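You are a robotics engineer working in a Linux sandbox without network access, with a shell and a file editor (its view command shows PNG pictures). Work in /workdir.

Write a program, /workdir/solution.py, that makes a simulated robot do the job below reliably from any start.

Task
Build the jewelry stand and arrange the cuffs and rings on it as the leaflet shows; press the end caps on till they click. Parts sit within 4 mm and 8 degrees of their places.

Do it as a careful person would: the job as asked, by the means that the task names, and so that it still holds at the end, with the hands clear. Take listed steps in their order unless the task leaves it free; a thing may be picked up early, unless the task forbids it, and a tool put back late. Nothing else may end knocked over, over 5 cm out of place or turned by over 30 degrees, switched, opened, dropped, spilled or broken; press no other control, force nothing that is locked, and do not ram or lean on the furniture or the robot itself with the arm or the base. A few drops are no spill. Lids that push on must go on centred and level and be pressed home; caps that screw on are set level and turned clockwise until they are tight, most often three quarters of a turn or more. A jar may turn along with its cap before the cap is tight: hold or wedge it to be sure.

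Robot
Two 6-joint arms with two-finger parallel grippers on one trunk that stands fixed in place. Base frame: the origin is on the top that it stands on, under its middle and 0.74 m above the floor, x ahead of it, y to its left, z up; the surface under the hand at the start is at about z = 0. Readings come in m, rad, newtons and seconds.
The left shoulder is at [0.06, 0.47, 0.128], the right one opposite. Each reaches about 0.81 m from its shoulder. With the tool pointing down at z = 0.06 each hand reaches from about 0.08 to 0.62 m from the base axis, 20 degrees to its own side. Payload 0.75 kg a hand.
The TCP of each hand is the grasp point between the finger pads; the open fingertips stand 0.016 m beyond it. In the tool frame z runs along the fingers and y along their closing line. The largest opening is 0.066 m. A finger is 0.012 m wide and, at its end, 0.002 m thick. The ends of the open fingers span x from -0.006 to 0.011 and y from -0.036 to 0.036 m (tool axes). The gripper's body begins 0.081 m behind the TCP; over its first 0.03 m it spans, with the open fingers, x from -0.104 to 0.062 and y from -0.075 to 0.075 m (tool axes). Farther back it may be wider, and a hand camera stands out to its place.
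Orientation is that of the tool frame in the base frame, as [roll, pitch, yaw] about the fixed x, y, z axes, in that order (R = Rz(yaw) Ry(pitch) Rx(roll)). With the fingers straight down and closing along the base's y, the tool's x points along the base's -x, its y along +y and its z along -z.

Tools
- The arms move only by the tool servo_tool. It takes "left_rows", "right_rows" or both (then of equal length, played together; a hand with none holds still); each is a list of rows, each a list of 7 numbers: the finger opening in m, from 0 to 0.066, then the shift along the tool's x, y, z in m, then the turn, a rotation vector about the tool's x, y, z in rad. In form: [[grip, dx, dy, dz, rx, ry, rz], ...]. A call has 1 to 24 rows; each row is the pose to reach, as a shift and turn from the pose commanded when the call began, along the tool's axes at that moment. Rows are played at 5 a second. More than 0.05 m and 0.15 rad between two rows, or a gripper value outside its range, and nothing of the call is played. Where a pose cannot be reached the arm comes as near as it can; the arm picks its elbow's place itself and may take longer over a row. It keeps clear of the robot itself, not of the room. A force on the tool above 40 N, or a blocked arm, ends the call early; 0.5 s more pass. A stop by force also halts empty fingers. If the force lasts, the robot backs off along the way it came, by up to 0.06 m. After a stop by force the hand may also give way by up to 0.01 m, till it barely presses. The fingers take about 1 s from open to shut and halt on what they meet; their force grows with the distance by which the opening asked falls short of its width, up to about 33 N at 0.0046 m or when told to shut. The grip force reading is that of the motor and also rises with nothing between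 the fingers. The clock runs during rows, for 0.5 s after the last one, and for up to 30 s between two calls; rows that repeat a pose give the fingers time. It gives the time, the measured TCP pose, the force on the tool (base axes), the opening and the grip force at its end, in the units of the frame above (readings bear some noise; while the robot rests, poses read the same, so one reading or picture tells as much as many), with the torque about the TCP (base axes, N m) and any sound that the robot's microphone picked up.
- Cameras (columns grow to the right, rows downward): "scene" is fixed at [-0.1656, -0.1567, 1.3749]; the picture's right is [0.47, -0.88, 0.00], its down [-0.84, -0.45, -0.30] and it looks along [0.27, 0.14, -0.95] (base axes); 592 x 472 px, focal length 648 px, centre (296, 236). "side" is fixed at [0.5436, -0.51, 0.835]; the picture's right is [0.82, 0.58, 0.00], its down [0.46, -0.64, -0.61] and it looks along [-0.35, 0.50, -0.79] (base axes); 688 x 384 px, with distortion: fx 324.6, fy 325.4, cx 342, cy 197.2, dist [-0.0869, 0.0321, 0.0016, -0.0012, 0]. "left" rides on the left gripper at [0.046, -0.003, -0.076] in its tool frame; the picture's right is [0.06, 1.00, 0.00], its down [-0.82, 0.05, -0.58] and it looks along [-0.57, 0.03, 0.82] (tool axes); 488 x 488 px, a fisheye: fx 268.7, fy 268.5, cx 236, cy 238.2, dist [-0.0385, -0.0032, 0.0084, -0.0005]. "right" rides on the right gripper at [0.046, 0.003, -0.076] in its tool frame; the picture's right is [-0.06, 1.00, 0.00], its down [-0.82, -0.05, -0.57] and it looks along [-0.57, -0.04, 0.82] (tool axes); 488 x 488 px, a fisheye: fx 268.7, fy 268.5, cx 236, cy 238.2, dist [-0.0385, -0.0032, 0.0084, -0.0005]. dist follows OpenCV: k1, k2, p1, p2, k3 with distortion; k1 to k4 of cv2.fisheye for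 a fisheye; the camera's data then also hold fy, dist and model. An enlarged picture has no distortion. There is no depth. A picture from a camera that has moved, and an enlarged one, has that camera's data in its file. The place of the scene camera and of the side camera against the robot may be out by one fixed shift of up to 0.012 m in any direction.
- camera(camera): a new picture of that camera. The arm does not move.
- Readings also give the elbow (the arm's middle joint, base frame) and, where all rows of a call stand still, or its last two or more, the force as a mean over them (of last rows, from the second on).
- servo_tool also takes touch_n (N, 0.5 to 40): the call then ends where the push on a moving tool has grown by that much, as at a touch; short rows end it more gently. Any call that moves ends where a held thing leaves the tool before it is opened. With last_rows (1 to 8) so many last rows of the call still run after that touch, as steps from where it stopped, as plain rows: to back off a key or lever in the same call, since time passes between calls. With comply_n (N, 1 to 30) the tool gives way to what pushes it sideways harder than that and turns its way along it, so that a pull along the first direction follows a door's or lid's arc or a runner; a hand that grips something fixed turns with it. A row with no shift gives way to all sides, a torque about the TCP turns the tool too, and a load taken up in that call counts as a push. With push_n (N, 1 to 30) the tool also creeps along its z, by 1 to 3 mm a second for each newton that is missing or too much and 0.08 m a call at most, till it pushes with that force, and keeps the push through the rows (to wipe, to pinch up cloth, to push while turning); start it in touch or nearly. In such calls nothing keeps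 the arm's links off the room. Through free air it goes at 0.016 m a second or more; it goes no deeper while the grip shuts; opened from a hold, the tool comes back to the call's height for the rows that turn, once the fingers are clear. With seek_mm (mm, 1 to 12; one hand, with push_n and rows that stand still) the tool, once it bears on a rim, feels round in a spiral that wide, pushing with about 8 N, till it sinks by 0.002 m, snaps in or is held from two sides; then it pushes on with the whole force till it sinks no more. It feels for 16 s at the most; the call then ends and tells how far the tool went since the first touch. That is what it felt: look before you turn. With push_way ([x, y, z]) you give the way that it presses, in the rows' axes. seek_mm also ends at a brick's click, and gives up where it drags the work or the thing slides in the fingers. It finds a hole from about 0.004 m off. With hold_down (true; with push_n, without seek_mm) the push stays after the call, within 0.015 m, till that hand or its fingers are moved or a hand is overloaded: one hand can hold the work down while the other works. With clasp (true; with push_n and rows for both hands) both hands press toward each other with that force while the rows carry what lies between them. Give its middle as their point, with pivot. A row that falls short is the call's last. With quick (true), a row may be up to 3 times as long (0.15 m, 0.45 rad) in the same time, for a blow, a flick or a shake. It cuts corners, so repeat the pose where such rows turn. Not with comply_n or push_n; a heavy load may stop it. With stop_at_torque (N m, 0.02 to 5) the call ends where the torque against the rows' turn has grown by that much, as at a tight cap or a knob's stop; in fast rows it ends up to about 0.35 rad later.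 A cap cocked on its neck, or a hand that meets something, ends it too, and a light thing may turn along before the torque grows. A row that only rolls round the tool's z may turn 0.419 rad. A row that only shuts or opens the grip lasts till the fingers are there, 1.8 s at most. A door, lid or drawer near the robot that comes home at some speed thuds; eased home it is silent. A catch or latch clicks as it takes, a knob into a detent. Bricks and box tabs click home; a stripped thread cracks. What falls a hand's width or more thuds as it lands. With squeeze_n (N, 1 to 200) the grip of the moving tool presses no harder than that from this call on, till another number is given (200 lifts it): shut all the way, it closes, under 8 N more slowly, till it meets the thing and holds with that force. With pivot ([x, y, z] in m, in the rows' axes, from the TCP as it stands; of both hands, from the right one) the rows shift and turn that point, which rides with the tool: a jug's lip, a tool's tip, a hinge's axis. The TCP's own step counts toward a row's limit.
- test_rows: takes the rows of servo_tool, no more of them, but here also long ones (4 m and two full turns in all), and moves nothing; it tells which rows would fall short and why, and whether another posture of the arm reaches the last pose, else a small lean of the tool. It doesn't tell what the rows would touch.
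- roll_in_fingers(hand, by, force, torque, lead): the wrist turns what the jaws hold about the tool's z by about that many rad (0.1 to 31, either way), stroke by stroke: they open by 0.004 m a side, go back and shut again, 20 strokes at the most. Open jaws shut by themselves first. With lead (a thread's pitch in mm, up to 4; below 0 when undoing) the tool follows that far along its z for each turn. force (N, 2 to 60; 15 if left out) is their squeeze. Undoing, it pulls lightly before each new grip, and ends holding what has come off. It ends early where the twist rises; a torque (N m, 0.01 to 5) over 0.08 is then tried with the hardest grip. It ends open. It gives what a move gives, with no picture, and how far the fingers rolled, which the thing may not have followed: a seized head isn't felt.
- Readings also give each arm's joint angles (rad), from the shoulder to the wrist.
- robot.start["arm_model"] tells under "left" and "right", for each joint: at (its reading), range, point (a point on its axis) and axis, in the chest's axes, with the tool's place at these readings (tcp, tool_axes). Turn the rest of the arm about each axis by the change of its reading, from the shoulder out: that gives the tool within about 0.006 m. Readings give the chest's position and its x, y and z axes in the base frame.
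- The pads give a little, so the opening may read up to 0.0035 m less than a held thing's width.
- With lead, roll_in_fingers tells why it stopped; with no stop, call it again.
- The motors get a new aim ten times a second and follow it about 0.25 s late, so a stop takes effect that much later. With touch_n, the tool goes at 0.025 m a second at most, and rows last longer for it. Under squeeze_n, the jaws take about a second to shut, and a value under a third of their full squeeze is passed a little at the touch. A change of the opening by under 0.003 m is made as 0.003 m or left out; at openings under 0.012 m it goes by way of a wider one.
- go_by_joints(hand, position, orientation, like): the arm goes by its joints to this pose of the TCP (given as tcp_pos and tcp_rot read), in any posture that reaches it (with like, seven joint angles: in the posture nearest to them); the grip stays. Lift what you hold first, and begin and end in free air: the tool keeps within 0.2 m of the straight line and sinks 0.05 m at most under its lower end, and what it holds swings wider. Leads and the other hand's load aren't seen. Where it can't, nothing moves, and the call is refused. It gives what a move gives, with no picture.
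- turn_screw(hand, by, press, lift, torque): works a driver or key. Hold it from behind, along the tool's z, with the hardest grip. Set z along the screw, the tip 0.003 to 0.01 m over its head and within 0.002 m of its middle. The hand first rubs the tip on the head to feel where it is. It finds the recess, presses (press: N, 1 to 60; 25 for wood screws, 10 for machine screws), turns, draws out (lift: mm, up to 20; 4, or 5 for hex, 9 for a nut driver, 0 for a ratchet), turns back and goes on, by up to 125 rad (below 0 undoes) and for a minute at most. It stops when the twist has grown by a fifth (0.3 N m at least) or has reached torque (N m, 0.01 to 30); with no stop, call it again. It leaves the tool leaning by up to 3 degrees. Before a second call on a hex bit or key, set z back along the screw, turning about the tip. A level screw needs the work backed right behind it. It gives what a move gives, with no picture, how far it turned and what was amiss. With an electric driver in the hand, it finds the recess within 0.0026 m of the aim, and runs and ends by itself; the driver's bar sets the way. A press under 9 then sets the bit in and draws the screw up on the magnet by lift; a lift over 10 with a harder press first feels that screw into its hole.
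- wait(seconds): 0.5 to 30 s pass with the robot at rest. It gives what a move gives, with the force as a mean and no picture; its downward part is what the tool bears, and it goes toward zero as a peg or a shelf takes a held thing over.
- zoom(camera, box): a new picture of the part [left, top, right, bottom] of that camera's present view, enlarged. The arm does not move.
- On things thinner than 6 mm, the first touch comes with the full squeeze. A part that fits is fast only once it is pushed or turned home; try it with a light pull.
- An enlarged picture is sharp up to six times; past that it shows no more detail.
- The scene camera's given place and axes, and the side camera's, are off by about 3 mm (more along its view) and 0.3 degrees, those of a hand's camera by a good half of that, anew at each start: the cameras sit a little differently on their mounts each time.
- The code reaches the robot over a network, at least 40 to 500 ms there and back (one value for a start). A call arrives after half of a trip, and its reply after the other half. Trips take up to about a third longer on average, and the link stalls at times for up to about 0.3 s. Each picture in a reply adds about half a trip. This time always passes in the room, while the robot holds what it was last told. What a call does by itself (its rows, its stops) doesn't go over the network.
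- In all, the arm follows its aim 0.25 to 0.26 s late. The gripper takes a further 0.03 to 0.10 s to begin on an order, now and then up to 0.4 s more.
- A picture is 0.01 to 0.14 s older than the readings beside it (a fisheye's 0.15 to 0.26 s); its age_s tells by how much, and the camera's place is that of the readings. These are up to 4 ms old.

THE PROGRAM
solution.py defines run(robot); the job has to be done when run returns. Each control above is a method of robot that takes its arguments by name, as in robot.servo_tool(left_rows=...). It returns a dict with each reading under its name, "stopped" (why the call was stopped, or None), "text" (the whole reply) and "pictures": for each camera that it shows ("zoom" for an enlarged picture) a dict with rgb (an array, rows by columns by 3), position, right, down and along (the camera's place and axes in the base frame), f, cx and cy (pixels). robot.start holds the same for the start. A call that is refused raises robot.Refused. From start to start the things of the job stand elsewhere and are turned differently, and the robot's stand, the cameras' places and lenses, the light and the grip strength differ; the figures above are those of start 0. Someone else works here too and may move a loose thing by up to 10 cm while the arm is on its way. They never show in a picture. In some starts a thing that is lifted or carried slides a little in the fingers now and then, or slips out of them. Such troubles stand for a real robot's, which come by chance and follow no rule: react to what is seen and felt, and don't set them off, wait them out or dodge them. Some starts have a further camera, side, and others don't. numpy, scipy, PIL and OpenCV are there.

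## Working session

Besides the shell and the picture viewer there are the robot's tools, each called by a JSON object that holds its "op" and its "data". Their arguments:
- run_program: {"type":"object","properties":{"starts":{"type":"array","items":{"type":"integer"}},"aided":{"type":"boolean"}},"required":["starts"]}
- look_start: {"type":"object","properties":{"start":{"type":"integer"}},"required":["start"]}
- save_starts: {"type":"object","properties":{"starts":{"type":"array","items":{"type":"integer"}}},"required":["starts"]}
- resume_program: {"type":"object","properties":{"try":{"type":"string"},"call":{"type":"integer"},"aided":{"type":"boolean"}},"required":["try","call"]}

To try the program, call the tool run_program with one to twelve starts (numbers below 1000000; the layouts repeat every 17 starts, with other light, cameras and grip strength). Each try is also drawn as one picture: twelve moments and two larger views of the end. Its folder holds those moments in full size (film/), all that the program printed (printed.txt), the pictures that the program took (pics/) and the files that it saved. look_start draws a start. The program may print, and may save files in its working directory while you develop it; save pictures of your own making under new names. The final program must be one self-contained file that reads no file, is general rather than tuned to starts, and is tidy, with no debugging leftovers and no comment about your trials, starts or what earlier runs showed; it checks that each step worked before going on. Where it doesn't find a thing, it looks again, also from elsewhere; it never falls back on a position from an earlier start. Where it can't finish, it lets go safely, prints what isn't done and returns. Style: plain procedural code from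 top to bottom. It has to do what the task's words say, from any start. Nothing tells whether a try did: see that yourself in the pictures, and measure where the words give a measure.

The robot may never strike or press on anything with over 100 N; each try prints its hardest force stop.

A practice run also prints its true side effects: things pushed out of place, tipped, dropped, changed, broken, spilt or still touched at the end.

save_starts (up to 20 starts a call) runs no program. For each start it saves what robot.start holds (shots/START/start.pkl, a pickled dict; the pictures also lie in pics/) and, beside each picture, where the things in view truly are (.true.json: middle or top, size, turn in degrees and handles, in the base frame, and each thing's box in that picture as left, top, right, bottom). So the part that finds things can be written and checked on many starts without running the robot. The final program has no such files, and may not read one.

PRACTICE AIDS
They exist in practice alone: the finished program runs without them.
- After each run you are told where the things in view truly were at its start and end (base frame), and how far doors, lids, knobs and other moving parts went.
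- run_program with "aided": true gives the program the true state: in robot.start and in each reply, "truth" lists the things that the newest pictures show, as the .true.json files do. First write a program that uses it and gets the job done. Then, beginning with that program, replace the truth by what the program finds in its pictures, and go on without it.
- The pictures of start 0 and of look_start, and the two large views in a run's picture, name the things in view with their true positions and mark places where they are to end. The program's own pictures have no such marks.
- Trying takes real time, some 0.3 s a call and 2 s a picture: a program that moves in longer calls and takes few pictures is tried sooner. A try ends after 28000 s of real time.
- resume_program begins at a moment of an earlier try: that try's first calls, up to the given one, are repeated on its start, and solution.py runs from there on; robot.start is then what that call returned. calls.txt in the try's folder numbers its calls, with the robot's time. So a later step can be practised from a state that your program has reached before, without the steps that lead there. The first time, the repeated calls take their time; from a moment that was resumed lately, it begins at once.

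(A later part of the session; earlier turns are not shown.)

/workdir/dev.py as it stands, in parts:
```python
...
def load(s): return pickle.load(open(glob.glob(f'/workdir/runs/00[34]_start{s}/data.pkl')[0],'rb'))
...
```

```bash
cd /workdir && cat src/c_vision.py
```

```text
# ----------------------------------------------------------------------------------------- vision

LYING = spread((1, 1, 0.4), (0.7, 0.7, 2.5))
LEVEL = spread((1, 1, 0.1), (0.2, 0.2, 2.5))
SEATED = spread((0.8, 0.8, 0.3), (0.6, 0.6, 2))
LOOSE = spread((3, 3, 2), 4)


def make_view(picture, T):
    """A picture prepared for measuring, taken by a camera at pose T."""
    rgb = picture["rgb"].astype(np.float32)
    view = dict(T=T, doubt=spread(0.2, 0.02), f=np.array([picture["f"], picture.get("fy", picture["f"])]), rgb=rgb,
                centre=np.array([picture["cx"], picture["cy"]]) - 0.5,
                fisheye=picture["dist"] if picture.get("model") == "fisheye" else None,
                tone=cv2.GaussianBlur(np.sqrt(rgb + 10), (0, 0), 0.7), free=np.zeros(rgb.shape[:2], np.uint8))
    view["free"][2:-2, 2:-2] = 1
    if view["fisheye"] is not None:
        rows, columns = np.indices(rgb.shape[:2])
        view["free"] &= np.hypot(columns - view["centre"][0], rows - view["centre"][1]) < 0.94 * picture["f"]
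    view["level"] = mat_brightness(view)
    return view


def camera_pose(picture):
    axes = np.column_stack([picture["right"], picture["down"], picture["along"]])
    return pose(picture["position"], Rotation.from_matrix(axes).as_matrix())


def project(view, points):
    d = (points - view["T"][:3, 3]) @ view["T"][:3, :3]
    if view["fisheye"] is None:
        return d[..., :2] / np.maximum(d[..., 2:], MM) * view["f"] + view["centre"]
    r = norm(d[..., :2], axis=-1, keepdims=True) + 1e-12
    angle = np.minimum(np.arctan2(r, d[..., 2:]), 1.5)
    angle = angle * np.polyval([*view["fisheye"][::-1], 1], angle ** 2)
    return d[..., :2] * angle / r * view["f"] + view["centre"]


def pixel_size(view, point):
    """Metres that a pixel spans at this point."""
    ray = point - view["T"][:3, 3]
    return (norm(ray) if view["fisheye"] is not None else ray @ view["T"][:3, 2]) / view["f"][0]


def sample(image, pixels, mode=cv2.INTER_LINEAR):
    grid = pixels.astype(np.float32).reshape(len(pixels), -1, 2)
    return cv2.remap(image, grid, None, mode).reshape(pixels.shape[:-1] + image.shape[2:])


def in_view(view, points):
    return sample(view["free"], project(view, points), cv2.INTER_NEAREST) > 0 if len(points) else np.zeros(0, bool)


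def cover(view, image, points, rim=1):
    """Clears the pixels that the convex hull of some points takes up."""
    corners = cv2.convexHull(np.clip(project(view, points), -9000, 9000).astype(np.int32))
    cv2.fillConvexPoly(image, corners, 0)
    cv2.polylines(image, [corners], True, 0, rim)


def edge_frames(view, points, along):
    """For bits of edge: their pixels, tangents and lengths, and how a shift moves each across itself."""
    pixels = project(view, points)
    slopes = np.stack([(project(view, points + 1e-5 * axis) - pixels) / 1e-5 for axis in np.eye(3)], 1)
    spans = (slopes * along[..., None]).sum(1)
    return pixels, unit(spans), norm(spans, axis=1), dot(slopes, (unit(spans)[:, ::-1] * [-1, 1])[:, None])


def contrast_across(view, pixels, tangents, reach):
    scan = pixels[:, None] + np.arange(-reach - 1, reach + 2)[:, None] * (tangents[:, ::-1] * [-1, 1])[:, None]
    tone = sum(sample(view["tone"], scan + shift * tangents[:, None]) for shift in (-1.5, 0, 1.5)) / 3
    free = sample(view["free"], scan, cv2.INTER_NEAREST)
    return norm(tone[:, 2:] - tone[:, :-2], axis=2) * free[:, 2:] * free[:, :-2]


def nearest_edges(contrast, expected, width):
    """For each profile, the offset of the best edge near the expected one, and its weight (0 to 1)."""
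    before, here, after = contrast[:, :-2], contrast[:, 1:-1], contrast[:, 2:]
    peak = (here > before) & (here >= after) & (before > 0) & (after > 0)
    offsets = np.arange(here.shape[1]) - here.shape[1] // 2
    offsets = offsets + peak * 0.5 * (before - after) / np.minimum(before - 2 * here + after, -1e-9)
    weights = peak * here ** 2 / (here ** 2 + 0.6) * np.exp(-0.5 * ((offsets - expected[:, None]) / width) ** 2)
    best = np.arange(len(here)), weights.argmax(1)
    return offsets[best], weights[best]


def fit(view, shape, guess, covariance, blockers=()):
    """Moves a shape from the guess till its edges lie on those of the picture.

    Gives the pose, its covariance, the share of its visible edges that were found (support), that share
    in the direction where it is least (weakest), and the length of the visible edges.
    """
    T, stiffness, reach = guess, inv(covariance), None
    while reach != 4:
        points, along, _ = outline(shape, T, view["T"][:3, 3], blockers)
        seen = in_view(view, points)
        if seen.sum() < 8:
            return dict(pose=guess, covariance=covariance, support=0.0, weakest=0.0, length=0.0)
        pixels, tangents, spans, slopes = edge_frames(view, points[seen], along[seen])
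        J = np.c_[slopes, np.cross(points[seen] - T[:3, 3], slopes)]
        spans = spans / np.maximum(np.maximum(1 - cdist(pixels, pixels) / 4, 0) @ np.minimum(spans, 4) / 4, 1)
        shares = np.minimum(spans, 6) / np.minimum(spans, 6).sum()
        reach = max(4, int(reach / 2.5)) if reach else int(np.clip(3 * np.sqrt(dot(J @ covariance, J) @ shares), 5, 60))
        contrast = contrast_across(view, pixels, tangents, reach)
        back, step = step_to(T, guess), np.zeros(6)
        if reach > 5:
            reward = cv2.GaussianBlur(contrast ** 2 / (contrast ** 2 + 1.5), (0, 1), reach / 14)
            cloud = inv(stiffness + J.T @ (J * shares[:, None]) * 9 / reach ** 2)
            for _ in range(7):
                trials = np.r_[[step], RANDOM.multivariate_normal(step, cloud, 500, method="cholesky")]
                offsets = np.clip(np.rint(trials @ J.T).astype(int) + reach, 0, 2 * reach)
                scores = 60 * reward[np.arange(len(J)), offsets] @ shares
                best = trials[np.argsort(dot((trials - back) @ stiffness, trials - back) / 2 - scores)[:20]]
                step, cloud = best[0], 0.3 * cloud + 0.9 * np.cov(best.T)
        trust = shares * min(300, spans.sum() / 2)
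        for width in (2.0, 1.5, 1.0, 1.0):
            offsets, weights = nearest_edges(contrast, J @ step, width)
            information = stiffness + J.T @ (J * (trust * weights)[:, None])
            step = np.linalg.solve(information, stiffness @ back + J.T @ (trust * weights * offsets))
        T = moved(T, step)
    sectors = shares * (tangents @ rot(2, np.arange(8) * np.pi / 8)[:, :2, 0].T).T ** 6
    return dict(pose=T, covariance=inv(information), support=weights @ shares,
                weakest=((sectors @ weights + 0.02 * weights @ shares) / (sectors.sum(1) + 0.02)).min(),
                length=spans.sum() * pixel_size(view, T[:3, 3]))


def onto_level(view, pixels, height):
    """Where the rays of pixels meet a level plane."""
    d = (np.asarray(pixels, float) - view["centre"]) / view["f"]
    if view["fisheye"] is not None:
        r = angle = norm(d, axis=-1, keepdims=True) + 1e-9
        for _ in range(4):
            angle = r / np.polyval([*view["fisheye"][::-1], 1], angle ** 2)
        d = d * np.tan(np.minimum(angle, 1.5)) / r
    rays = np.concatenate([d, np.ones_like(d[..., :1])], -1) @ view["T"][:3, :3].T
    return view["T"][:3, 3] + rays * (height - view["T"][2, 3]) / np.minimum(rays[..., 2:], -1e-6)


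def mat_brightness(view):
    """How bright the mat is, or would be, in this picture."""
    rows, columns = np.nonzero(view["free"][::12, ::12])
    places = onto_level(view, np.c_[columns, rows] * 12, 5 * MM)
    height = ground_height(places)
    ratios = view["rgb"][rows * 12, columns * 12].mean(1) / np.where(height > 0, 1, 2.3)
    near = (height < 10 * MM) & (places[:, 0] < 0.12) & (places[:, 0] > -0.4) & (np.abs(places[:, 1]) < 0.5)
    return np.median(ratios[near]) if near.sum() > 20 else 75.0


def likeness(rgb, colour, level):
    """How well each pixel matches a colour (0 to 1); level is the brightness of the mat."""
    path, width, (low, high) = COLOURS[colour]
    log = np.log(rgb + 12)
    hue = np.stack([log[..., 0] - log[..., 1], (log[..., 0] + log[..., 1]) / 2 - log[..., 2]], -1)
    squares = []
    for a, b in zip(np.float32(path[:-1]), np.float32(path[1:])):
        share = np.clip((hue - a) @ (b - a) / ((b - a) @ (b - a)), 0, 1)
        squares.append(((hue - a - share[..., None] * (b - a)) ** 2).sum(-1))
    bright = rgb.mean(-1) / level + 0.01
    off = np.log(np.clip(bright, low, high) / bright) / 0.2
    match = np.exp(-0.5 * (np.min(squares, 0) / width ** 2 + off ** 2))
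    return np.maximum(match, 0.6 * (rgb[..., 1] > 240)) if colour in ("gold", "silver") else match


def edge_maps(tone):
    """For eight directions of the normal: how surely an edge runs there (0 to 1)."""
    gx, gy = cv2.Sobel(tone, -1, 1, 0) / 4, cv2.Sobel(tone, -1, 0, 1) / 4
    xx, xy, yy = dot(gx, gx), dot(gx, gy), dot(gy, gy)
    maps = []
    for angle in np.arange(8) * np.pi / 8:
        excess = np.maximum((xx - yy) * np.cos(2 * angle) + 2 * xy * np.sin(2 * angle), 0)
        maps.append(cv2.GaussianBlur(excess ** 2 / ((excess + 1.5) * (xx + yy + 0.01)), (0, 0), 1.0))
    return np.array(maps, np.float32)


def edge_bins(view, points, along):
    spans = project(view, points + along / 2) - project(view, points - along / 2)
    return np.rint(np.arctan2(spans[:, 0], -spans[:, 1]) * 8 / np.pi).astype(int) % 8, norm(spans, axis=1)


def skin_and_margin(view, shape, T, points, outward, blockers=()):
    """Pixels on the shape, and pixels just outside its silhouette."""
    eye, rim = view["T"][:3, 3], norm(outward, axis=1) > 0
    skin = apply(T, shape["skin"])
    skin = skin[(dot(shape["skin_normals"] @ T[:3, :3].T, unit(eye - skin)) > 0.2) & unhidden(skin, eye, blockers)]
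    rays = unit(points[rim] - eye)
    away = unit(outward[rim] - rays * dot(rays, outward[rim])[:, None])
    return project(view, skin), project(view, points[rim] + 2.5 * MM * away)


def sweep(view, part, centre, span):
    """Tries every way that the part can lie within span of a place; gives the best ways and poses."""
    shape, eye = part["shape"], view["T"][:3, 3]
    cell = max(0.7 * MM, shape["radius"] / 40)
    scale = max(1.0, cell / pixel_size(view, centre))
    slide = int(span / pixel_size(view, centre) / scale) + 1
    half = slide + int(1.5 * shape["radius"] / pixel_size(view, centre) / scale) + 6
    middle = project(view, centre)
    size = int(round(2 * half * scale))
    grid = middle + (np.indices((size, size)).transpose(2, 1, 0) + 0.5 - size / 2)
    rgb, free = [cv2.resize(sample(view[key], grid).astype(np.float32), (2 * half, 2 * half),
                            interpolation=cv2.INTER_AREA) for key in ("rgb", "free")]
    free = cv2.erode(free, np.ones((5, 5))) > 0.99
    maps = np.r_[edge_maps(np.sqrt(rgb + 10)), [likeness(rgb, part["colour"], view["level"])]] * free
    windows = np.lib.stride_tricks.sliding_window_view(maps.astype(np.float32), (2 * slide, 2 * slide), (1, 2))

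    def gather(layers, pixels):
        index = np.clip(np.rint((pixels - middle) / scale).astype(int) + half - slide, 0, 2 * (half - slide))
        return windows[layers, index[:, 1], index[:, 0]].mean(0) if len(index) else 0

    found = []
    for way, (R, turn, pitch) in enumerate(part["lies"]):
        for heading in np.arange(0, turn, pitch) * DEG:
            T = set_down(shape, pose(centre, rot(2, heading) @ R), ground_height(centre))
            T[:3, 3] = onto_level(view, middle, T[2, 3])
            points, along, outward = outline(shape, T, eye)
            bins, spans = edge_bins(view, points, along)
            weights = np.cumsum(spans * np.where(norm(outward, axis=1) > 0, 1, 0.5))
            pick = np.searchsorted(weights, (np.arange(70) + 0.5) / 70 * weights[-1])
            skin, margin = skin_and_margin(view, shape, T, points[pick], outward[pick])
            score = gather(bins[pick], project(view, points[pick]))
            score = score + 0.4 * gather(8, skin[:30]) - 0.25 * gather(8, margin[::2])
            row, column = np.unravel_index(score.argmax(), score.shape)
            T[:3, 3] = onto_level(view, middle + (np.array([column, row]) + 0.5 - slide) * scale, T[2, 3])
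            found.append((score.max(), way, T))
    found.sort(key=lambda entry: -entry[0])
    ways = [entry[1] for entry in found]
    return [(way, T) for rank, (score, way, T) in enumerate(found)
            if (rank < 2 or way not in ways[:rank]) and score > 0.75 * found[0][0]]


def refit(view, part, guess, slack, blockers):
    """A fit with its merit (how sure it is, 0 to 1) and its gain (how much of the picture it explains)."""
    shape = part["shape"]
    result = fit(view, shape, guess, slack + carried(view["doubt"], guess[:3, 3]), blockers)
    points, _, outward = outline(shape, result["pose"], view["T"][:3, 3], blockers)
    matches = []
    for pixels in skin_and_margin(view, shape, result["pose"], points, outward, blockers):
        pixels = pixels[sample(view["free"], pixels, cv2.INTER_NEAREST) > 0] if len(pixels) else pixels
        matches.append(likeness(sample(view["rgb"], pixels), part["colour"], view["level"]).mean()
                       if len(pixels) else 0.0)
    colour = 0.3 + 0.7 * matches[0] - 0.2 * matches[1]
    support = (result["support"] + result["weakest"]) / 2
    shown = in_view(view, points).sum() / max(len(points), 1)
    return dict(result, merit=support * colour * shown * result["length"] / (result["length"] + shape["radius"]),
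                gain=(support - 0.3) * np.sqrt(result["length"]) * colour)


def fits_lying(view, part, T, blockers):
    """Fits of a part that lies near T: one for each way in which it may rest on the steps of the ground."""
    shape, guesses, results = part["shape"], [], []
    heights = np.unique(ground_height(apply(T, shape["points"] * 1.2)))

    def resting(T, guess, inset):
        for _ in range(2):
            guess[:3, 3] = onto_level(view, project(view, T[:3, 3]), guess[2, 3])
            guess = settled(shape, guess, inset * MM) if inset else guess
        return guess

    for height, inset in [(height, inset) for inset in (0, 1, -2)[:2 * len(heights) - 1] for height in heights]:
        guess = resting(T, set_down(shape, T, height), inset)
        if all(np.abs(guess - other)[2] @ [1, 1, 1, 30] > 0.06 for other in guesses):
            guesses.append(guess)
            result = refit(view, part, guess, spread((2, 2, 0.4), (0.6, 0.6, 6)), blockers)
            if inset:
                result = refit(view, part, resting(result["pose"], result["pose"].copy(), inset), LYING, blockers)
            foot = apply(result["pose"], shape["points"])
            if inset or np.abs((foot[:, 2] - ground_height(foot, 3 * MM)).min()) < 3 * MM or len(heights) == 1:
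                results.append(result)
    return results


def unexplained_edges(view, known):
    """Edge strength all over the picture, without the fixture and the parts that are known."""
    tone = view["tone"]
    strength = dot(*[cv2.Sobel(tone, -1, 1, 0) / 4] * 2) + dot(*[cv2.Sobel(tone, -1, 0, 1) / 4] * 2)
    strength = strength / (strength + 3) * cv2.erode(view["free"], np.ones((5, 5)))
    pixels = np.indices(strength[::4, ::4].shape).transpose(1, 2, 0)[..., ::-1] * 4
    places = onto_level(view, pixels, 15 * MM)
    rims = np.min([np.abs(distance((T, size * [1, 1, 9]), places)) for T, size in GROUND], 0) < 9 * MM
    weight = np.where(rims | (ground_height(places) > 20 * MM), 0.4, 1.0)
    strength *= cv2.resize(weight, strength.shape[::-1], interpolation=cv2.INTER_NEAREST)
    for part in known:
        cover(view, strength, apply(part["pose"], part["shape"]["points"] * 1.05), 5)
    return strength


def is_taken(part, T, others):
    """Whether another part lies at T, or the part was looked for there in vain."""
    points = apply(T, part["shape"]["points"][::5])
    return (any((distance(obstacle, points) < 0.5 * MM).mean() > 0.2 for other in others for obstacle in hull(other))
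            or any(norm(T[:3, 3] - place) < 10 * MM for place in part["ruled out"]))


def search(view, parts, least):
    """Looks all over a picture for the parts whose pose isn't known, and notes those of enough merit."""
    known = [part for part in parts if part["pose"] is not None]
    edges = unexplained_edges(view, known)
    small = cv2.resize(view["rgb"], None, fx=0.5, fy=0.5, interpolation=cv2.INTER_AREA)
    for part in [part for part in parts if part["pose"] is None]:
        radius, blockers = part["shape"]["radius"], blockers_of(known)
        results = [refit(view, part, T, SEATED, blockers) for T in part.get("pockets", []) if not is_taken(part, T, known)]
        results = [dict(result, gain=2 * result["gain"]) for result in results]
        match = likeness(small, part["colour"], view["level"])
        evidence = match * cv2.resize(cv2.dilate(edges, np.ones((3, 3))), match.shape[::-1])
        size = radius / pixel_size(view, onto_level(view, np.array(edges.shape[::-1]) / 2, 0)) / 2
        evidence = cv2.GaussianBlur(evidence, (0, 0), 0.6 * size)
        strongest = evidence.max()
        for _ in range(14):
            row, column = np.unravel_index(evidence.argmax(), evidence.shape)
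            if evidence[row, column] <= strongest * (0.7 if any(r["merit"] > 0.45 for r in results) else 0.12):
                break
            cv2.circle(evidence, (int(column), int(row)), int(1.3 * size) + 1, 0, -1)
            centre = onto_level(view, [2 * column + 0.5, 2 * row + 0.5], 9 * MM + min(radius / 2, 20 * MM))
            for way, T in sweep(view, part, centre, 0.8 * radius + 3 * MM):
                results += [dict(result, gain=result["gain"] * (0.85 if way else 1))
                            for result in fits_lying(view, part, T, blockers)
                            if not is_taken(part, result["pose"], known)]
        enough = max([least] + [0.7 * result["merit"] for result in results])
        results = [result for result in results if result["merit"] > enough]
        if results:
            best = max(results, key=lambda result: result["gain"])
            part.update(pose=best["pose"], merit=best["merit"])
            known.append(part)
            cover(view, edges, apply(part["pose"], part["shape"]["points"] * 1.05), 5)


def stitch(whole, zooms, T):
    """One large view from enlarged pictures of the same fixed camera."""
    scale = np.median([zoom["f"] for zoom in zooms]) / whole["f"]
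    base = cv2.resize(whole["rgb"].astype(np.float32), None, fx=scale, fy=scale, interpolation=cv2.INTER_LINEAR)
    total, weight = base * 1e-3, np.full(base.shape[:2], 1e-3, np.float32)
    for zoom in zooms:
        k = scale * whole["f"] / zoom["f"]
        shift = [scale * whole[c] - 0.5 - k * (zoom[c] - 0.5) for c in ("cx", "cy")]
        rows, columns = np.indices(zoom["rgb"].shape[:2])
        inset = np.minimum(np.minimum(rows, rows[::-1]), np.minimum(columns, columns[:, ::-1]))
        layers = np.dstack([zoom["rgb"], np.minimum(inset, 20)]).astype(np.float32)
        layers = cv2.warpAffine(layers, np.c_[k * np.eye(2), shift], base.shape[1::-1], flags=cv2.INTER_LINEAR)
        inner = layers[..., 3] > 10
        total += layers[..., :3] * layers[..., 3:] * (base[inner].mean(0) / layers[inner][:, :3].mean(0))
        weight += layers[..., 3]
    x, y, width, height = cv2.boundingRect((weight > 0.5).astype(np.uint8))
    box = np.s_[y:y + height, x:x + width]
    return make_view(dict(rgb=np.minimum(total / weight[..., None], 255)[box], f=scale * whole["f"],
                          cx=scale * whole["cx"] - x, cy=scale * whole["cy"] - y), T)
```

```bash
cd /workdir && ls runs && grep -n "PLAN.*cap\|pressed\|snap" runs/015_start4/log.txt | cut -c1-200 && awk '/PLAN.*gold cap/{c++} c>=3 && /PLAN.*cuff/{exit} c>=3' runs/015_start4/log.txt | grep -v "glide\|travel" | cut -c1-200 | tail -60
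```

```text
002_start0
003_start0
003_start1
003_start2
003_start3
003_start4
003_start5
003_start6
003_start7
003_start8
004_start10
004_start11
004_start12
004_start13
004_start14
004_start15
004_start16
004_start9
005_start0
005_start4
005_start8
006_start1
007_start1
007_start3
007_start6
008_start1
008_start3
009_start1
010_start0
010_start6
011_start0
012_start0
013_start0
014_start0
014_start4
014_start6
015_start0
015_start4
015_start6
220:371 PLAN 226 gold cap right cost 1.5 direct w22 tilts 0 0 0.9s
228:398 PLAN 237 gold cap left cost 3.8 direct w42 tilts 29 30 0.3s
342:556   pressed False
370:588   pressed False
394:616   pressed False
401:625 PLAN 412 gold cap left cost 2.1 direct w22 tilts 1 0 0.5s
465:720    REPLY 476 None ['heard: snap']
470:724   pressed True
625 PLAN 412 gold cap left cost 2.1 direct w22 tilts 1 0 0.5s
640   look 416 l sup 0.71 len 0.23  corr [-0.8  9.9 -3. ] [-0.7  0.9 -0.1] rest [-0.5 -0.2 -0.1  0.7 -7.3  2.9]
640   sight 416 gold cap 0.74/0.70 0.75/0.70 moved [ 0.4 -0.5  0.  -0.   0.   0.5] [-276.1  -98.4    6.9][ 0.  1. 56.] err[-0.1 -0.4 -0.1] tilt 1/0
647   look 422 l sup 0.73 len 0.19  corr [-1.6  3.  -3. ] [-0.1  0.3  0.1] rest [-0.5 -0.4 -0.3  1.7 -8.4  5.3]
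647   sight 422 gold cap 0.78/0.75 0.79/0.75 moved [-0.  -0.  -0.2  0.  -0.1  0.3] [-276.1  -98.4    6.7][ 0.  1. 56.] err[-0.1 -0.4 -0.3] tilt 1/0
659     grip 0.0 -> 21.3 32.7
669   look 436 l sup 0.79 len 0.58  corr [ 3.7 -1.1  3.8] [-0.2 -0.7 -0.8] rest [-0.4  0.4  0.3 -3.  -0.7 -2.5]
669   inhand 436 0.84 0.84 0.86 slid [ 0.3 -0.   0.7 -0.   0.3 -0. ] err[-0.5  0.5  0.7] tilt 1/1
669   aim 0.75 goal [0.3 0.5 0. ] err[-0.5  0.5  0.7] tilt 1/1
673   look 440 l sup 0.80 len 0.47  corr [0.1 1.3 1.9] [ 0.2 -0.1  0.2] rest [-0.6  0.5 -0.  -2.6 -1.8 -3.8]
673   aim 0.61 goal [0.3 0.5 0. ] err[-0.2  0.1  0.1] tilt 0/1
687   lower 450 0.5 of 9 [ 35.8  83.3 124.5][-0.  1. 90.] err[-0.2  0.3  0.5] tilt 1/1
688     grip 31.0 -> 31.1 0.1
691   look 454 l sup 0.82 len 0.53  corr [0.8 1.4 0.5] [ 0.4 -0.2 -0.3] rest [-0.8  0.5  0.2 -3.  -2.8 -3.8]
691   sight 454 gold cap 0.81/0.79 0.87/0.82 moved [-0.7 -0.2  0.1  0.   0.   0. ] [ 35.1  83.1 124.6][-0.  1. 90.] err[-0.9  0.1  0.6] tilt 1/1
697   look 457 l sup 0.79 len 0.52  corr [ 0.3 -2.7  1.3] [-0.5 -0.  -0. ] rest [-0.3  0.5  0.2 -0.7  2.  -1.8]
710   lower 467 1.5 of 0
711     press [-0.5 -0.8  0.2] [-0.7  0.5 -1.5 -2.8  0.1 -2. ] [ 0.9 -0.7  4.2]
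712     press [-0.5 -0.7  0. ] [-0.6  0.3 -0.5 -2.8 -0.7 -1.9] [ 1.3 -1.5  7.4]
713     press [-1.2  0.6 -0.4] [-0.1 -2.7  5.2 -3.  -0.5 -0.3] [ 0.8 -2.5  8.9]
714     press [-0.7  1.6 -0.4] [ 1.  -1.9  3.8 -0.7  3.8  5.4] [ 0.  -0.5 10.3]
715     press [-1.   1.9 -0.6] [ 1.1 -1.7  4.  -0.7  5.4  5.6] [ 0.1 -0.1 11.9]
716     press [-0.4  1.6 -0.9] [ 0.5 -2.1  6.1  2.1  0.1 -1.1] [ 1.2 -0.2 14.5]
718     press [-0.5  1.7 -1. ] [ 0.3 -2.5  7.   2.4 -0.3 -3.3] [ 0.3 -0.6 16.4]
719     press [-0.8  2.2 -1.1] [ 0.6 -2.9  7.8  2.3  1.3 -2.9] [ 1.2  1.1 18. ]
720    REPLY 476 None ['heard: snap']
720     press [-1.   2.1 -1.5] [ 0.3 -2.3  8.1  2.   1.2 -0.2] [ 0.8  1.  19.7]
724     press [-1.5  2.5 22.4] [  0.3 -12.5 -56.5   0.2  78.    2.1] [-1.5  1.3 -0.8]
724     grip 66.0 -> 66.1 0.1
724   pressed True
726   look 481 l sup 0.80 len 0.53  corr [ 0.8  0.7 -0.9] [ 0.1 -0.2  0.2] rest [-0.5  0.8 -0.1 -1.4  1.3 -0.9]
726   sight 481 gold cap 0.71/0.69 0.77/0.71 moved [-0.4  2.5 -0.3  0.3  0.1  0.1] [ 34.6  85.6 124.3][-0.  0. 91.] err[-0.4  0.6  1.3] tilt 1/0
726 PUT gold cap seated [ 34.6  85.6 124.3][-0.  0. 91.]
```

```bash
cd /workdir && ls runs/015_start4 && cat runs/015_start4/printed.txt | head -20; ls runs/015_start4/film; python3 - <<'E'
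import json,glob
f=sorted(glob.glob('shots/0/pics/*.true.json'))
print(f)
d=json.load(open(f[0]))
print(d.keys() if isinstance(d,dict) else len(d))
for t in (d['things'] if isinstance(d,dict) else d): print({k:v for k,v in t.items() if k!='box'})
E
```

```text
calls.txt
film
film.png
log.txt
ov
pics
printed.txt
solution.py
view013.pkl
view412.pkl
Setback: the gold cap isn't where it was
Not done: []
00_0s.png
01_74s.png
02_114s.png
03_185s.png
04_255s.png
05_396s.png
06_543s.png
07_773s.png
08_902s.png
09_1120s.png
10_1313s.png
11_1485s.png
['shots/0/pics/000_left.true.json', 'shots/0/pics/000_right.true.json', 'shots/0/pics/000_scene.true.json', 'shots/0/pics/000_side.true.json']
dict_keys(['time_s', 'things'])
{'name': 'walnut upright', 'centre': [0.299, 0.368, 0.064], 'size': [0.016, 0.036, 0.11], 'yaw': 59.0, 'tilt': 0, 'foot_top_z': [0.009, 0.119]}
{'name': 'walnut upright', 'centre': [0.433, 0.373, 0.064], 'size': [0.016, 0.036, 0.11], 'yaw': 38.0, 'tilt': 0, 'foot_top_z': [0.009, 0.119]}
{'name': 'velvet bar', 'centre': [0.36, 0.305, 0.025], 'size': [0.186, 0.032, 0.032], 'yaw': -90.0, 'tilt': 0, 'foot_top_z': [0.009, 0.041]}
{'name': 'gold cuff', 'centre': [0.356, -0.174, 0.033], 'size': [0.016, 0.055, 0.047], 'yaw': -170.0, 'tilt': 0, 'foot_top_z': [0.009, 0.056]}
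{'name': 'silver cuff', 'centre': [0.269, 0.055, 0.033], 'size': [0.016, 0.055, 0.047], 'yaw': -164.0, 'tilt': 0, 'foot_top_z': [0.009, 0.056]}
{'name': 'black cuff', 'centre': [0.315, -0.197, 0.033], 'size': [0.016, 0.055, 0.047], 'yaw': 0.0, 'tilt': 0, 'foot_top_z': [0.009, 0.056]}
{'name': 'teal cuff', 'centre': [0.17, -0.197, 0.028], 'size': [0.016, 0.055, 0.047], 'yaw': 108.0, 'tilt': 13, 'foot_top_z': [-0.002, 0.057]}
{'name': 'ring cone', 'centre': [0.45, -0.12, 0.047], 'size': [0.015, 0.015, 0.066], 'yaw': -90.0, 'tilt': 0, 'foot_top_z': [0.014, 0.08]}
{'name': 'ring cone', 'centre': [0.45, -0.175, 0.047], 'size': [0.015, 0.015, 0.066], 'yaw': -90.0, 'tilt': 0, 'foot_top_z': [0.014, 0.08]}
{'name': 'gold ring', 'centre': [0.335, -0.289, 0.014], 'size': [0.022, 0.021, 0.009], 'yaw': -168.0, 'tilt': 0, 'foot_top_z': [0.009, 0.018]}
{'name': 'red ring', 'centre': [0.446, -0.309, 0.014], 'size': [0.022, 0.021, 0.009], 'yaw': -136.0, 'tilt': 0, 'foot_top_z': [0.009, 0.018]}
{'name': 'silver ring', 'centre': [0.152, 0.01, 0.005], 'size': [0.022, 0.021, 0.009], 'yaw': 13.0, 'tilt': 0, 'foot_top_z': [0.0, 0.009]}
{'name': 'green ring', 'centre': [0.173, -0.25, 0.005], 'size': [0.022, 0.021, 0.009], 'yaw': -41.0, 'tilt': 0, 'foot_top_z': [0.0, 0.009]}
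{'name': 'pink earring dish', 'centre': [0.251, 0.257, 0.022], 'size': [0.05, 0.05, 0.026], 'yaw': -106.0, 'tilt': 0, 'foot_top_z': [0.009, 0.035]}
{'name': 'brass end cap', 'centre': [0.163, 0.239, 0.012], 'size': [0.022, 0.042, 0.014], 'yaw': 133.0, 'tilt': 12, 'foot_top_z': [0.0, 0.023]}
{'name': 'brass end cap', 'centre': [0.216, 0.347, 0.016], 'size': [0.022, 0.042, 0.014], 'yaw': 165.0, 'tilt': 0, 'foot_top_z': [0.009, 0.023]}
```

```bash
cd /workdir && sed -n 228,372p runs/015_start4/log.txt | cut -c1-190 | grep -v "travel\|  look"| sed -n '12,200p' | awk 'NR<75 || /pressed|sight/'
```

```text
429       glide 254 z23.5 miss [-0.2 -0.9  1.1 -0.6 -0.1  0.9] F [-0.9  1.   0.2] sag [-0.1  1.3  2.9  0.3 -6.1  0.6] band [1.4 1.4 1.6 1.3 2.  1.2]
430     grip 0.0 -> 41.3 33.0
432       glide 256 z63.9 miss [-0.4 -2.6 -0.  -7.9 -4.6 -3.4] F [ 0.4 -1.1 -0.4] err[-0.1 -0.5 -1.4] tilt 1/0
442   inhand 260 0.95 0.95 0.96 slid [ 0.3  0.  -0.5  0.   0.2  0. ] err[ 0.  -0.9 -1.1] tilt 1/0
442   aim 0.00 goal [-0.2 -1.2 -0. ] err[ 0.  -0.9 -1.1] tilt 1/0
443       glide 261 z147.5 miss [-3.8 -2.9 -1.  -4.  -0.8 -5.4] F [ 1.1 -1.8  0.1] sag [ 1.9 -5.6  4.2  0.2 -3.4  1.1] band [1.3 1.4 1.5 1.1 1.8 1.2]
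445       glide 262 z147.5 miss [ 1.7 -0.4  1.9 -4.2 -6.9  2.7] F [ 0.9 -0.7 -0.3] sag [ 1.6 -5.3  5.4 -1.2 -2.2  1.5] band [1.2 1.4 1.5 0.8 1.9 1.1]
446       glide 263 z147.5 miss [ -1.8   3.7 -10.2  21.3   6.4   0.1] F [ 0.   1.3 -1.6] sag [ 2.  -5.2 -4.1 -3.4 -0.1  1.4] band [1.2 1.4 1.1 1.6 2.  1.1]
447       glide 264 z147.5 miss [-0.1  2.3 -4.9  9.1  3.2  2. ] F [ 0.   1.1 -1.6] sag [ 1.5 -4.8 -9.7 -4.1  1.8  1.1] band [1.2 1.4 1.4 1.7 2.2 1.1]
448       glide 265 z147.5 miss [ 0.5 -2.1  3.4 -5.4 -2.7 -4.4] F [ 0.7 -1.9  0.6] sag [ 1.7 -6.8 -2.8 -3.6 -1.3  0.6] band [1.1 1.3 1.1 1.6 2.  1.2]
450       glide 266 z147.5 miss [ 0.9  0.6 -0.6  1.9  2.4 -0. ] F [ 0.4 -0.7 -0.5] sag [ 0.9 -7.6 -1.9 -3.1 -2.7  0.1] band [1.1 1.4 1.1 1.7 2.1 1.2]
451   aim 0.00 goal [-0.2 -1.2 -0. ] err[ 0.2 -0.8 -1.2] tilt 0/1
452       glide 269 z146.0 miss [-0.   1.   0.3  2.2 -2.3  0.2] F [-1.5  2.2 -1.8] sag [ 0.9 -6.3 -3.5 -4.2 -2.5  0.1] band [1.1 1.3 1.  1.7 2.  1.2]
454       glide 270 z146.0 miss [ 0.3 -0.7  3.  -5.7 -2.1  2.2] F [-0.4  0.1 -0.3] sag [ 0.9 -5.5 -2.  -4.1 -2.4  1. ] band [1.1 1.3 0.9 1.7 2.  1.2]
455       glide 271 z146.0 miss [ 0.8 -0.9 -1.3 -1.1 -2.3 -2.7] F [ 0.2 -0.1 -0.6] sag [ 0.8 -7.3 -0.4 -3.9 -1.8 -0.4] band [1.1 1.3 1.  1.7 2.  1.1]
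456       glide 272 z146.0 miss [-1.1  0.3  2.7 -0.8  3.8 -2.7] F [-1.7  3.  -1.4] sag [ 0.8 -6.4  1.1 -2.6 -4.9 -0.5] band [1.1 1.3 1.1 1.7 1.8 1.1]
458       glide 273 z146.0 miss [ 1.6 -0.7 -2.5  2.2 -4.   2.3] F [ 0.7  0.2 -1.5] sag [ 0.8 -8.8  2.5 -4.5 -3.6  0.1] band [1.1 1.2 1.2 1.4 1.7 1.1]
459       glide 274 z146.0 miss [-0.   0.5 -0.7  4.3  2.  -0.5] F [-0.5  2.  -1.6] sag [ 0.7 -9.5  3.6 -4.9 -5.6  0.4] band [1.1 1.2 1.3 1.5 1.6 1.1]
460       glide 275 z142.9 miss [ 0.7 -0.8  0.4 -4.9 -3.8  1.1] F [ 0.1  0.4 -1.3] err[-0.5 -0.1 -0.2] tilt 0/2
462       glide 276 z140.4 miss [ 0.5 -0.9  2.7 -3.7 -0.4  1.9] F [-1.9  4.2 -0.5] err[ 0.3 -0.2 -0.4] tilt 0/2
463       glide 277 z137.9 miss [  1.2  -1.9   4.5 -10.6  -4.4   6.2] F [-0.4  1.4  2.7] err[ 0.  -0.2 -0.1] tilt 1/2
463   lower 277 8.8 of 9 [ 36.  -89.2 132.9][  0.  -1. -90.] err[ 0.  -0.2 -0.1] tilt 1/2
464       glide 278 z148.5 miss [ 1.  -0.3 -0.9 -2.7 -6.5  4.8] F [ 1.9 -2.4 -1.1] err[-0.1 -0.6 -0.8] tilt 0/2
465       glide 279 z146.0 miss [-0.7  0.1 -2.2 -0.3  4.   5.2] F [ 0.1  1.3 -0.8] sag [ 0.9 -9.1  0.2 -4.2 -2.8  1.8] band [1.1 1.2 1.2 1.4 1.8 1.2]
467       glide 280 z146.0 miss [ 0.5 -1.5  2.6 -8.1 -6.4 -2.1] F [ 2.3 -2.7 -0.2] sag [ 1.1 -8.7  1.6 -4.  -1.2  0.7] band [1.1 1.2 1.1 1.4 1.9 1.1]
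468       glide 281 z146.0 miss [-0.4  1.9 -2.   8.5  5.4  1.5] F [-2.1  2.7 -1.8] sag [ 0.7 -8.5  0.  -4.4 -3.2  1.5] band [1.1 1.2 1.  1.4 1.8 1.1]
469       glide 282 z146.0 miss [-2.  -0.6  0.7  1.2 -0.6 -3.9] F [ 0.2  0.4 -1.9] sag [ 2.  -8.   0.2 -4.9 -4.   1.7] band [1.  1.3 1.  1.4 1.9 1.1]
471       glide 283 z146.0 miss [0.8 0.9 0.  1.3 1.2 2.2] F [-0.1  0.6 -1. ] sag [ 1.3 -7.9  0.  -5.  -4.6  2. ] band [0.9 1.3 1.  1.4 1.9 1.1]
472       glide 284 z146.0 miss [-0.4 -0.9  0.6 -2.7 -2.1  1.4] F [-1.4  2.3 -1.5] sag [ 1.9 -7.7  0.1 -5.4 -3.4  2.9] band [0.8 1.3 1.  1.4 1.8 1.1]
473       glide 285 z146.0 miss [-0.5 -0.3  1.1  0.2  2.1 -1.6] F [-2.6  2.9 -1.7] sag [ 2.1 -8.1  2.2 -5.  -5.5  3.1] band [0.8 1.3 1.  1.4 1.7 1.1]
474       glide 286 z144.6 miss [-0.1 -0.7  0.6 -6.  -2.1 -2.1] F [-0.3 -0.8 -0.3] sag [ 2.1 -7.4  0.9 -3.7 -3.1  1.4] band [0.9 1.2 1.  1.5 1.5 1. ]
476       glide 287 z142.1 miss [-0.3  1.2  0.9  4.  -0.7 -3.4] F [0.5 0.7 0.3] err[-0.6 -0.  -0.6] tilt 0/1
477       glide 288 z139.6 miss [ 0.6 -0.2  1.4  1.  -4.1 -1. ] F [-0.6  1.1  0.3] err[-0.6 -0.5 -0.5] tilt 0/1
478       glide 289 z137.1 miss [ 0.9 -1.5  4.4 -8.  -5.5  0.6] F [ 0.2 -2.6  0.5] err[-0.2  0.2 -0.9] tilt 1/2
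478   lower 289 8.0 of 9 [ 35.8 -88.8 132.1][  0.  -0. -90.] err[-0.2  0.2 -0.9] tilt 1/2
480       glide 290 z148.5 miss [-0.1 -0.3  6.1 -8.  -5.6 -1.4] F [-1.7  1.3 -0.5] err[-0.3 -0.6 -0.8] tilt 1/2
481       glide 291 z146.0 miss [ 2.1  0.3  2.4 -3.  -2.2  1.9] F [ 1.2 -1.6 -0.6] sag [ 1.  -7.6  3.7 -3.7 -4.5  1.3] band [0.7 1.2 1.2 1.5 1.6 1. ]
482       glide 292 z146.0 miss [ 1.7  0.  -1.7 -2.8 -2.1  4.7] F [ 2.2 -2.3 -0.7] sag [ 0.3 -7.8  1.8 -3.7 -1.   1.3] band [0.8 1.2 1.  1.5 1.3 1. ]
483       glide 293 z146.0 miss [-0.2 -0.3  0.5 -2.8 -0.4  1.3] F [ 3.1 -4.2  0.6] sag [ 0.4 -7.1  0.9 -3.4  0.2  1.5] band [0.8 1.2 1.1 1.5 1.4 1. ]
485       glide 294 z144.1 miss [-0.2  0.4 -0.5  1.4  0.4  3.1] F [0.2 0.2 0. ] sag [ 0.6 -6.6 -0.5 -4.1  1.   2.7] band [0.8 1.2 1.  1.5 1.3 1.1]
486       glide 295 z141.6 miss [-1.5  0.6  0.1  5.8  5.2 -9.2] F [-1.4  2.9 -1.3] err[-0.2 -0.6 -0.9] tilt 0/1
487       glide 296 z139.1 miss [-0.  -0.3  2.3 -2.9 -2.2  0.3] F [ 1.4 -1.6 -0.1] err[-0.5 -0.5 -0.1] tilt 0/2
489       glide 297 z136.6 miss [ 0.2 -0.1  4.3 -1.1 -4.  -0.8] F [ 0.1 -1.4  0.4] err[-0.3 -0.3 -0.7] tilt 0/2
489   lower 297 7.3 of 9 [ 35.7 -87.3 131.3][  0.  -0. -90.] err[-0.3 -0.3 -0.7] tilt 0/2
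490       glide 298 z170.5 miss [ 0.1 -0.9  1.6 -4.7 -5.9 -2.1] F [ 3.1 -3.3  1.5] err[-0.1 -0.2 -0.4] tilt 0/2
492   inhand 300 0.95 0.95 0.96 slid [ 0.1  0.  -0.2  0.   0.1 -0. ] err[-0.4 -0.1 -0.2] tilt 1/2
492   aim 0.00 goal [-0.2 -1.2  0. ] err[-0.4 -0.1 -0.2] tilt 1/2
494       glide 301 z147.4 miss [-1.6 -0.2  0.4  2.9  1.5 -9.4] F [-2.2  3.  -1.2] sag [ 1.1 -7.2  1.4 -3.3 -2.2  0.5] band [0.9 1.2 1.1 1.3 1.7 0.9]
495       glide 302 z147.4 miss [ 0.4 -0.7  2.   0.  -2.7 -3. ] F [-2.5  3.1 -1.6] sag [ 1.2 -8.3  5.8 -4.1 -5.1  0.5] band [0.9 1.2 1.4 1.2 1.9 0.9]
496       glide 303 z147.4 miss [ 0.1 -0.6 -0.  -1.7  0.1  0. ] F [ 0.   0.7 -1. ] sag [ 1.3 -8.9  6.5 -3.7 -4.7  0.4] band [0.9 1.3 1.4 1.1 1.9 0.9]
497   aim 0.00 goal [-0.2 -1.2  0. ] err[-0.1 -0.2  0.1] tilt 0/1
499       glide 306 z145.9 miss [ 1.2 -1.1 -2.1 -4.  -1.4  2.9] F [ 3.2 -3.5  0.3] sag [  1.1 -10.2   6.   -3.2  -1.4   0.1] band [0.9 1.3 1.4 1.1 1.6 0.9]
500       glide 307 z145.9 miss [-1.5 -0.6  0.8  0.9  1.  -4.3] F [-1.4  1.9 -0.8] sag [  1.8 -10.5   7.5  -3.   -3.2  -0.1] band [0.8 1.3 1.3 1.1 1.5 0.9]
502       glide 308 z145.9 miss [-1.3 -0.1  1.   2.9 -1.7 -2.9] F [-2.3  3.3 -0.8] sag [  2.8 -10.    8.2  -4.3  -4.9   0.5] band [0.9 1.3 1.4 1.  1.6 0.9]
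503       glide 309 z145.9 miss [-0.8 -0.7 -0.3  4.9  0.9 -3.6] F [-2.4  4.7 -1.2] sag [  3.5 -12.   11.9  -5.3  -8.2   1.1] band [1.  1.2 1.5 1.3 1.9 0.9]
504       glide 310 z145.9 miss [ 2.9  1.1 -3.6  1.1  1.1  6.3] F [ 1.5 -1.4  0.5] sag [  1.8 -13.3  10.2  -5.   -5.7   0.7] band [0.8 1.3 1.5 1.2 1.7 0.9]
505       glide 311 z145.9 miss [-1.5 -0.2 -0.4 -1.9  0.3  0.8] F [ 0.3 -0.1 -1.6] sag [  2.6 -11.8   6.9  -4.7  -3.1   1.1] band [0.7 1.2 1.6 1.3 2.  0.9]
507       glide 312 z145.9 miss [-1.3  0.8  3.3  2.7 -1.8 -5.2] F [-3.   3.6 -2.2] sag [  3.1 -10.1   8.1  -5.6  -6.7   0.9] band [0.8 1.3 1.6 1.2 1.7 0.9]
508       glide 313 z146.7 miss [-0.8  0.1 -3.4  5.2  4.5  0.9] F [-2.6  1.2 -2.3] sag [  3.5 -11.4   7.   -5.6  -6.5   1.6] band [0.9 1.3 1.5 1.2 1.7 0.8]
509       glide 314 z144.2 miss [ 0.9  0.5  0.3 -1.2  0.2 -0.3] F [-1.3  1.8 -1.7] sag [  2.7 -11.3   7.1  -4.9  -6.6   0.6] band [0.8 1.3 1.5 1.1 1.7 0.7]
511       glide 315 z141.7 miss [ 1.5 -0.5 -0.9 -1.1  0.3  2.2] F [-0.4  1.  -0.8] err[-0.5 -0.2 -0.6] tilt 0/1
512       glide 316 z139.2 miss [ 1.3 -0.3  1.8 -5.2 -3.1  2.7] F [-1.7  4.4 -1.6] err[-0.6 -1.  -0.4] tilt 0/2
513       glide 317 z136.7 miss [ 0.4 -0.6 -0.6  3.   2.8  1.1] F [-1.2  1.8 -2.5] err[-0.6 -0.2 -0.3] tilt 0/1
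514       glide 318 z134.2 miss [ 1.4 -1.7 -0.7 -4.9  0.5  5.7] F [ 2.6 -4.5  1.3] err[-0.6 -0.3 -0.8] tilt 0/2
516       glide 319 z131.7 miss [ 0.6 -1.   1.7 -6.3 -3.1  1. ] F [ 1.4 -2.9  1.3] err[-0.4 -0.7 -0.9] tilt 0/2
517       glide 320 z129.2 miss [  0.6  -1.3   3.9 -14.2  -2.8   3.8] F [ 0.3 -0.4  3.8] err[-0.4 -0.1 -0.1] tilt 1/2
517   lower 320 -0.3 of 9 [ 34.6 -88.1 123.9][  0.  -1. -90.] err[-0.4 -0.1 -0.1] tilt 1/2
518     grip 51.3 -> 51.4 0.1
520       glide 322 z161.2 miss [  0.5  -1.1   7.6 -14.1  -8.4  -1.8] F [ 1.9 -2.6  0.9] 
521   sight 324 gold cap 0.87/0.78 0.87/0.79 moved [ 0.8  0.8  0.  -0.  -0.  -0.1] [ 35.4 -87.4 123.9][  0.  -1. -90.] err[ 0.4 -0.4 -0.1] tilt 1/0
533       glide 329 z148.2 miss [ -0.3  -1.5   1.9 -10.9  -0.7   0.6] F [ 1.6 -3.3  1.1] sag [  2.9 -11.3   8.8  -3.9  -2.1   2.3] band [0.7 1.2 1.5 1.4 1.4 0.7]
534       glide 330 z148.2 miss [ 0.  -0.1  1.8 -2.6 -1.5  0.2] F [ 1.8 -3.   2.4] sag [  3.  -10.5   9.3  -4.   -2.2   2.4] band [0.7 1.2 1.5 1.4 1.4 0.7]
536       glide 331 z148.2 miss [-0.8  0.1  1.4 -3.6 -2.  -1.5] F [ 0.2 -1.3  2.5] sag [ 3.3 -8.4  6.8 -3.9 -0.3  2.2] band [0.8 1.3 1.4 1.4 1.4 0.7]
537       glide 332 z147.1 miss [-0.9  0.3  2.6 -3.9 -1.2  0.1] F [-0.4 -0.8  1.3] sag [ 3.7 -6.   5.1 -3.8  0.3  2.7] band [0.8 1.4 1.4 1.4 1.4 0.7]
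556   pressed False
557   sight 350 gold cap 0.79/0.66 0.81/0.71 moved [-0.4  0.3  0.3  0.2 -0.  -0.4] [ 35.  -87.  124.2][  0.  -1. -90.] err[-1.  -0.   0.2] tilt 1/0
588   pressed False
590   sight 377 gold cap 0.81/0.70 0.82/0.71 moved [-0.2 -0.   0.   0.2 -0.1  1.9] [ 34.8 -87.1 124.2][  0.  -0. -88.] err[-1.2 -0.1  0.2] tilt 1/0
```

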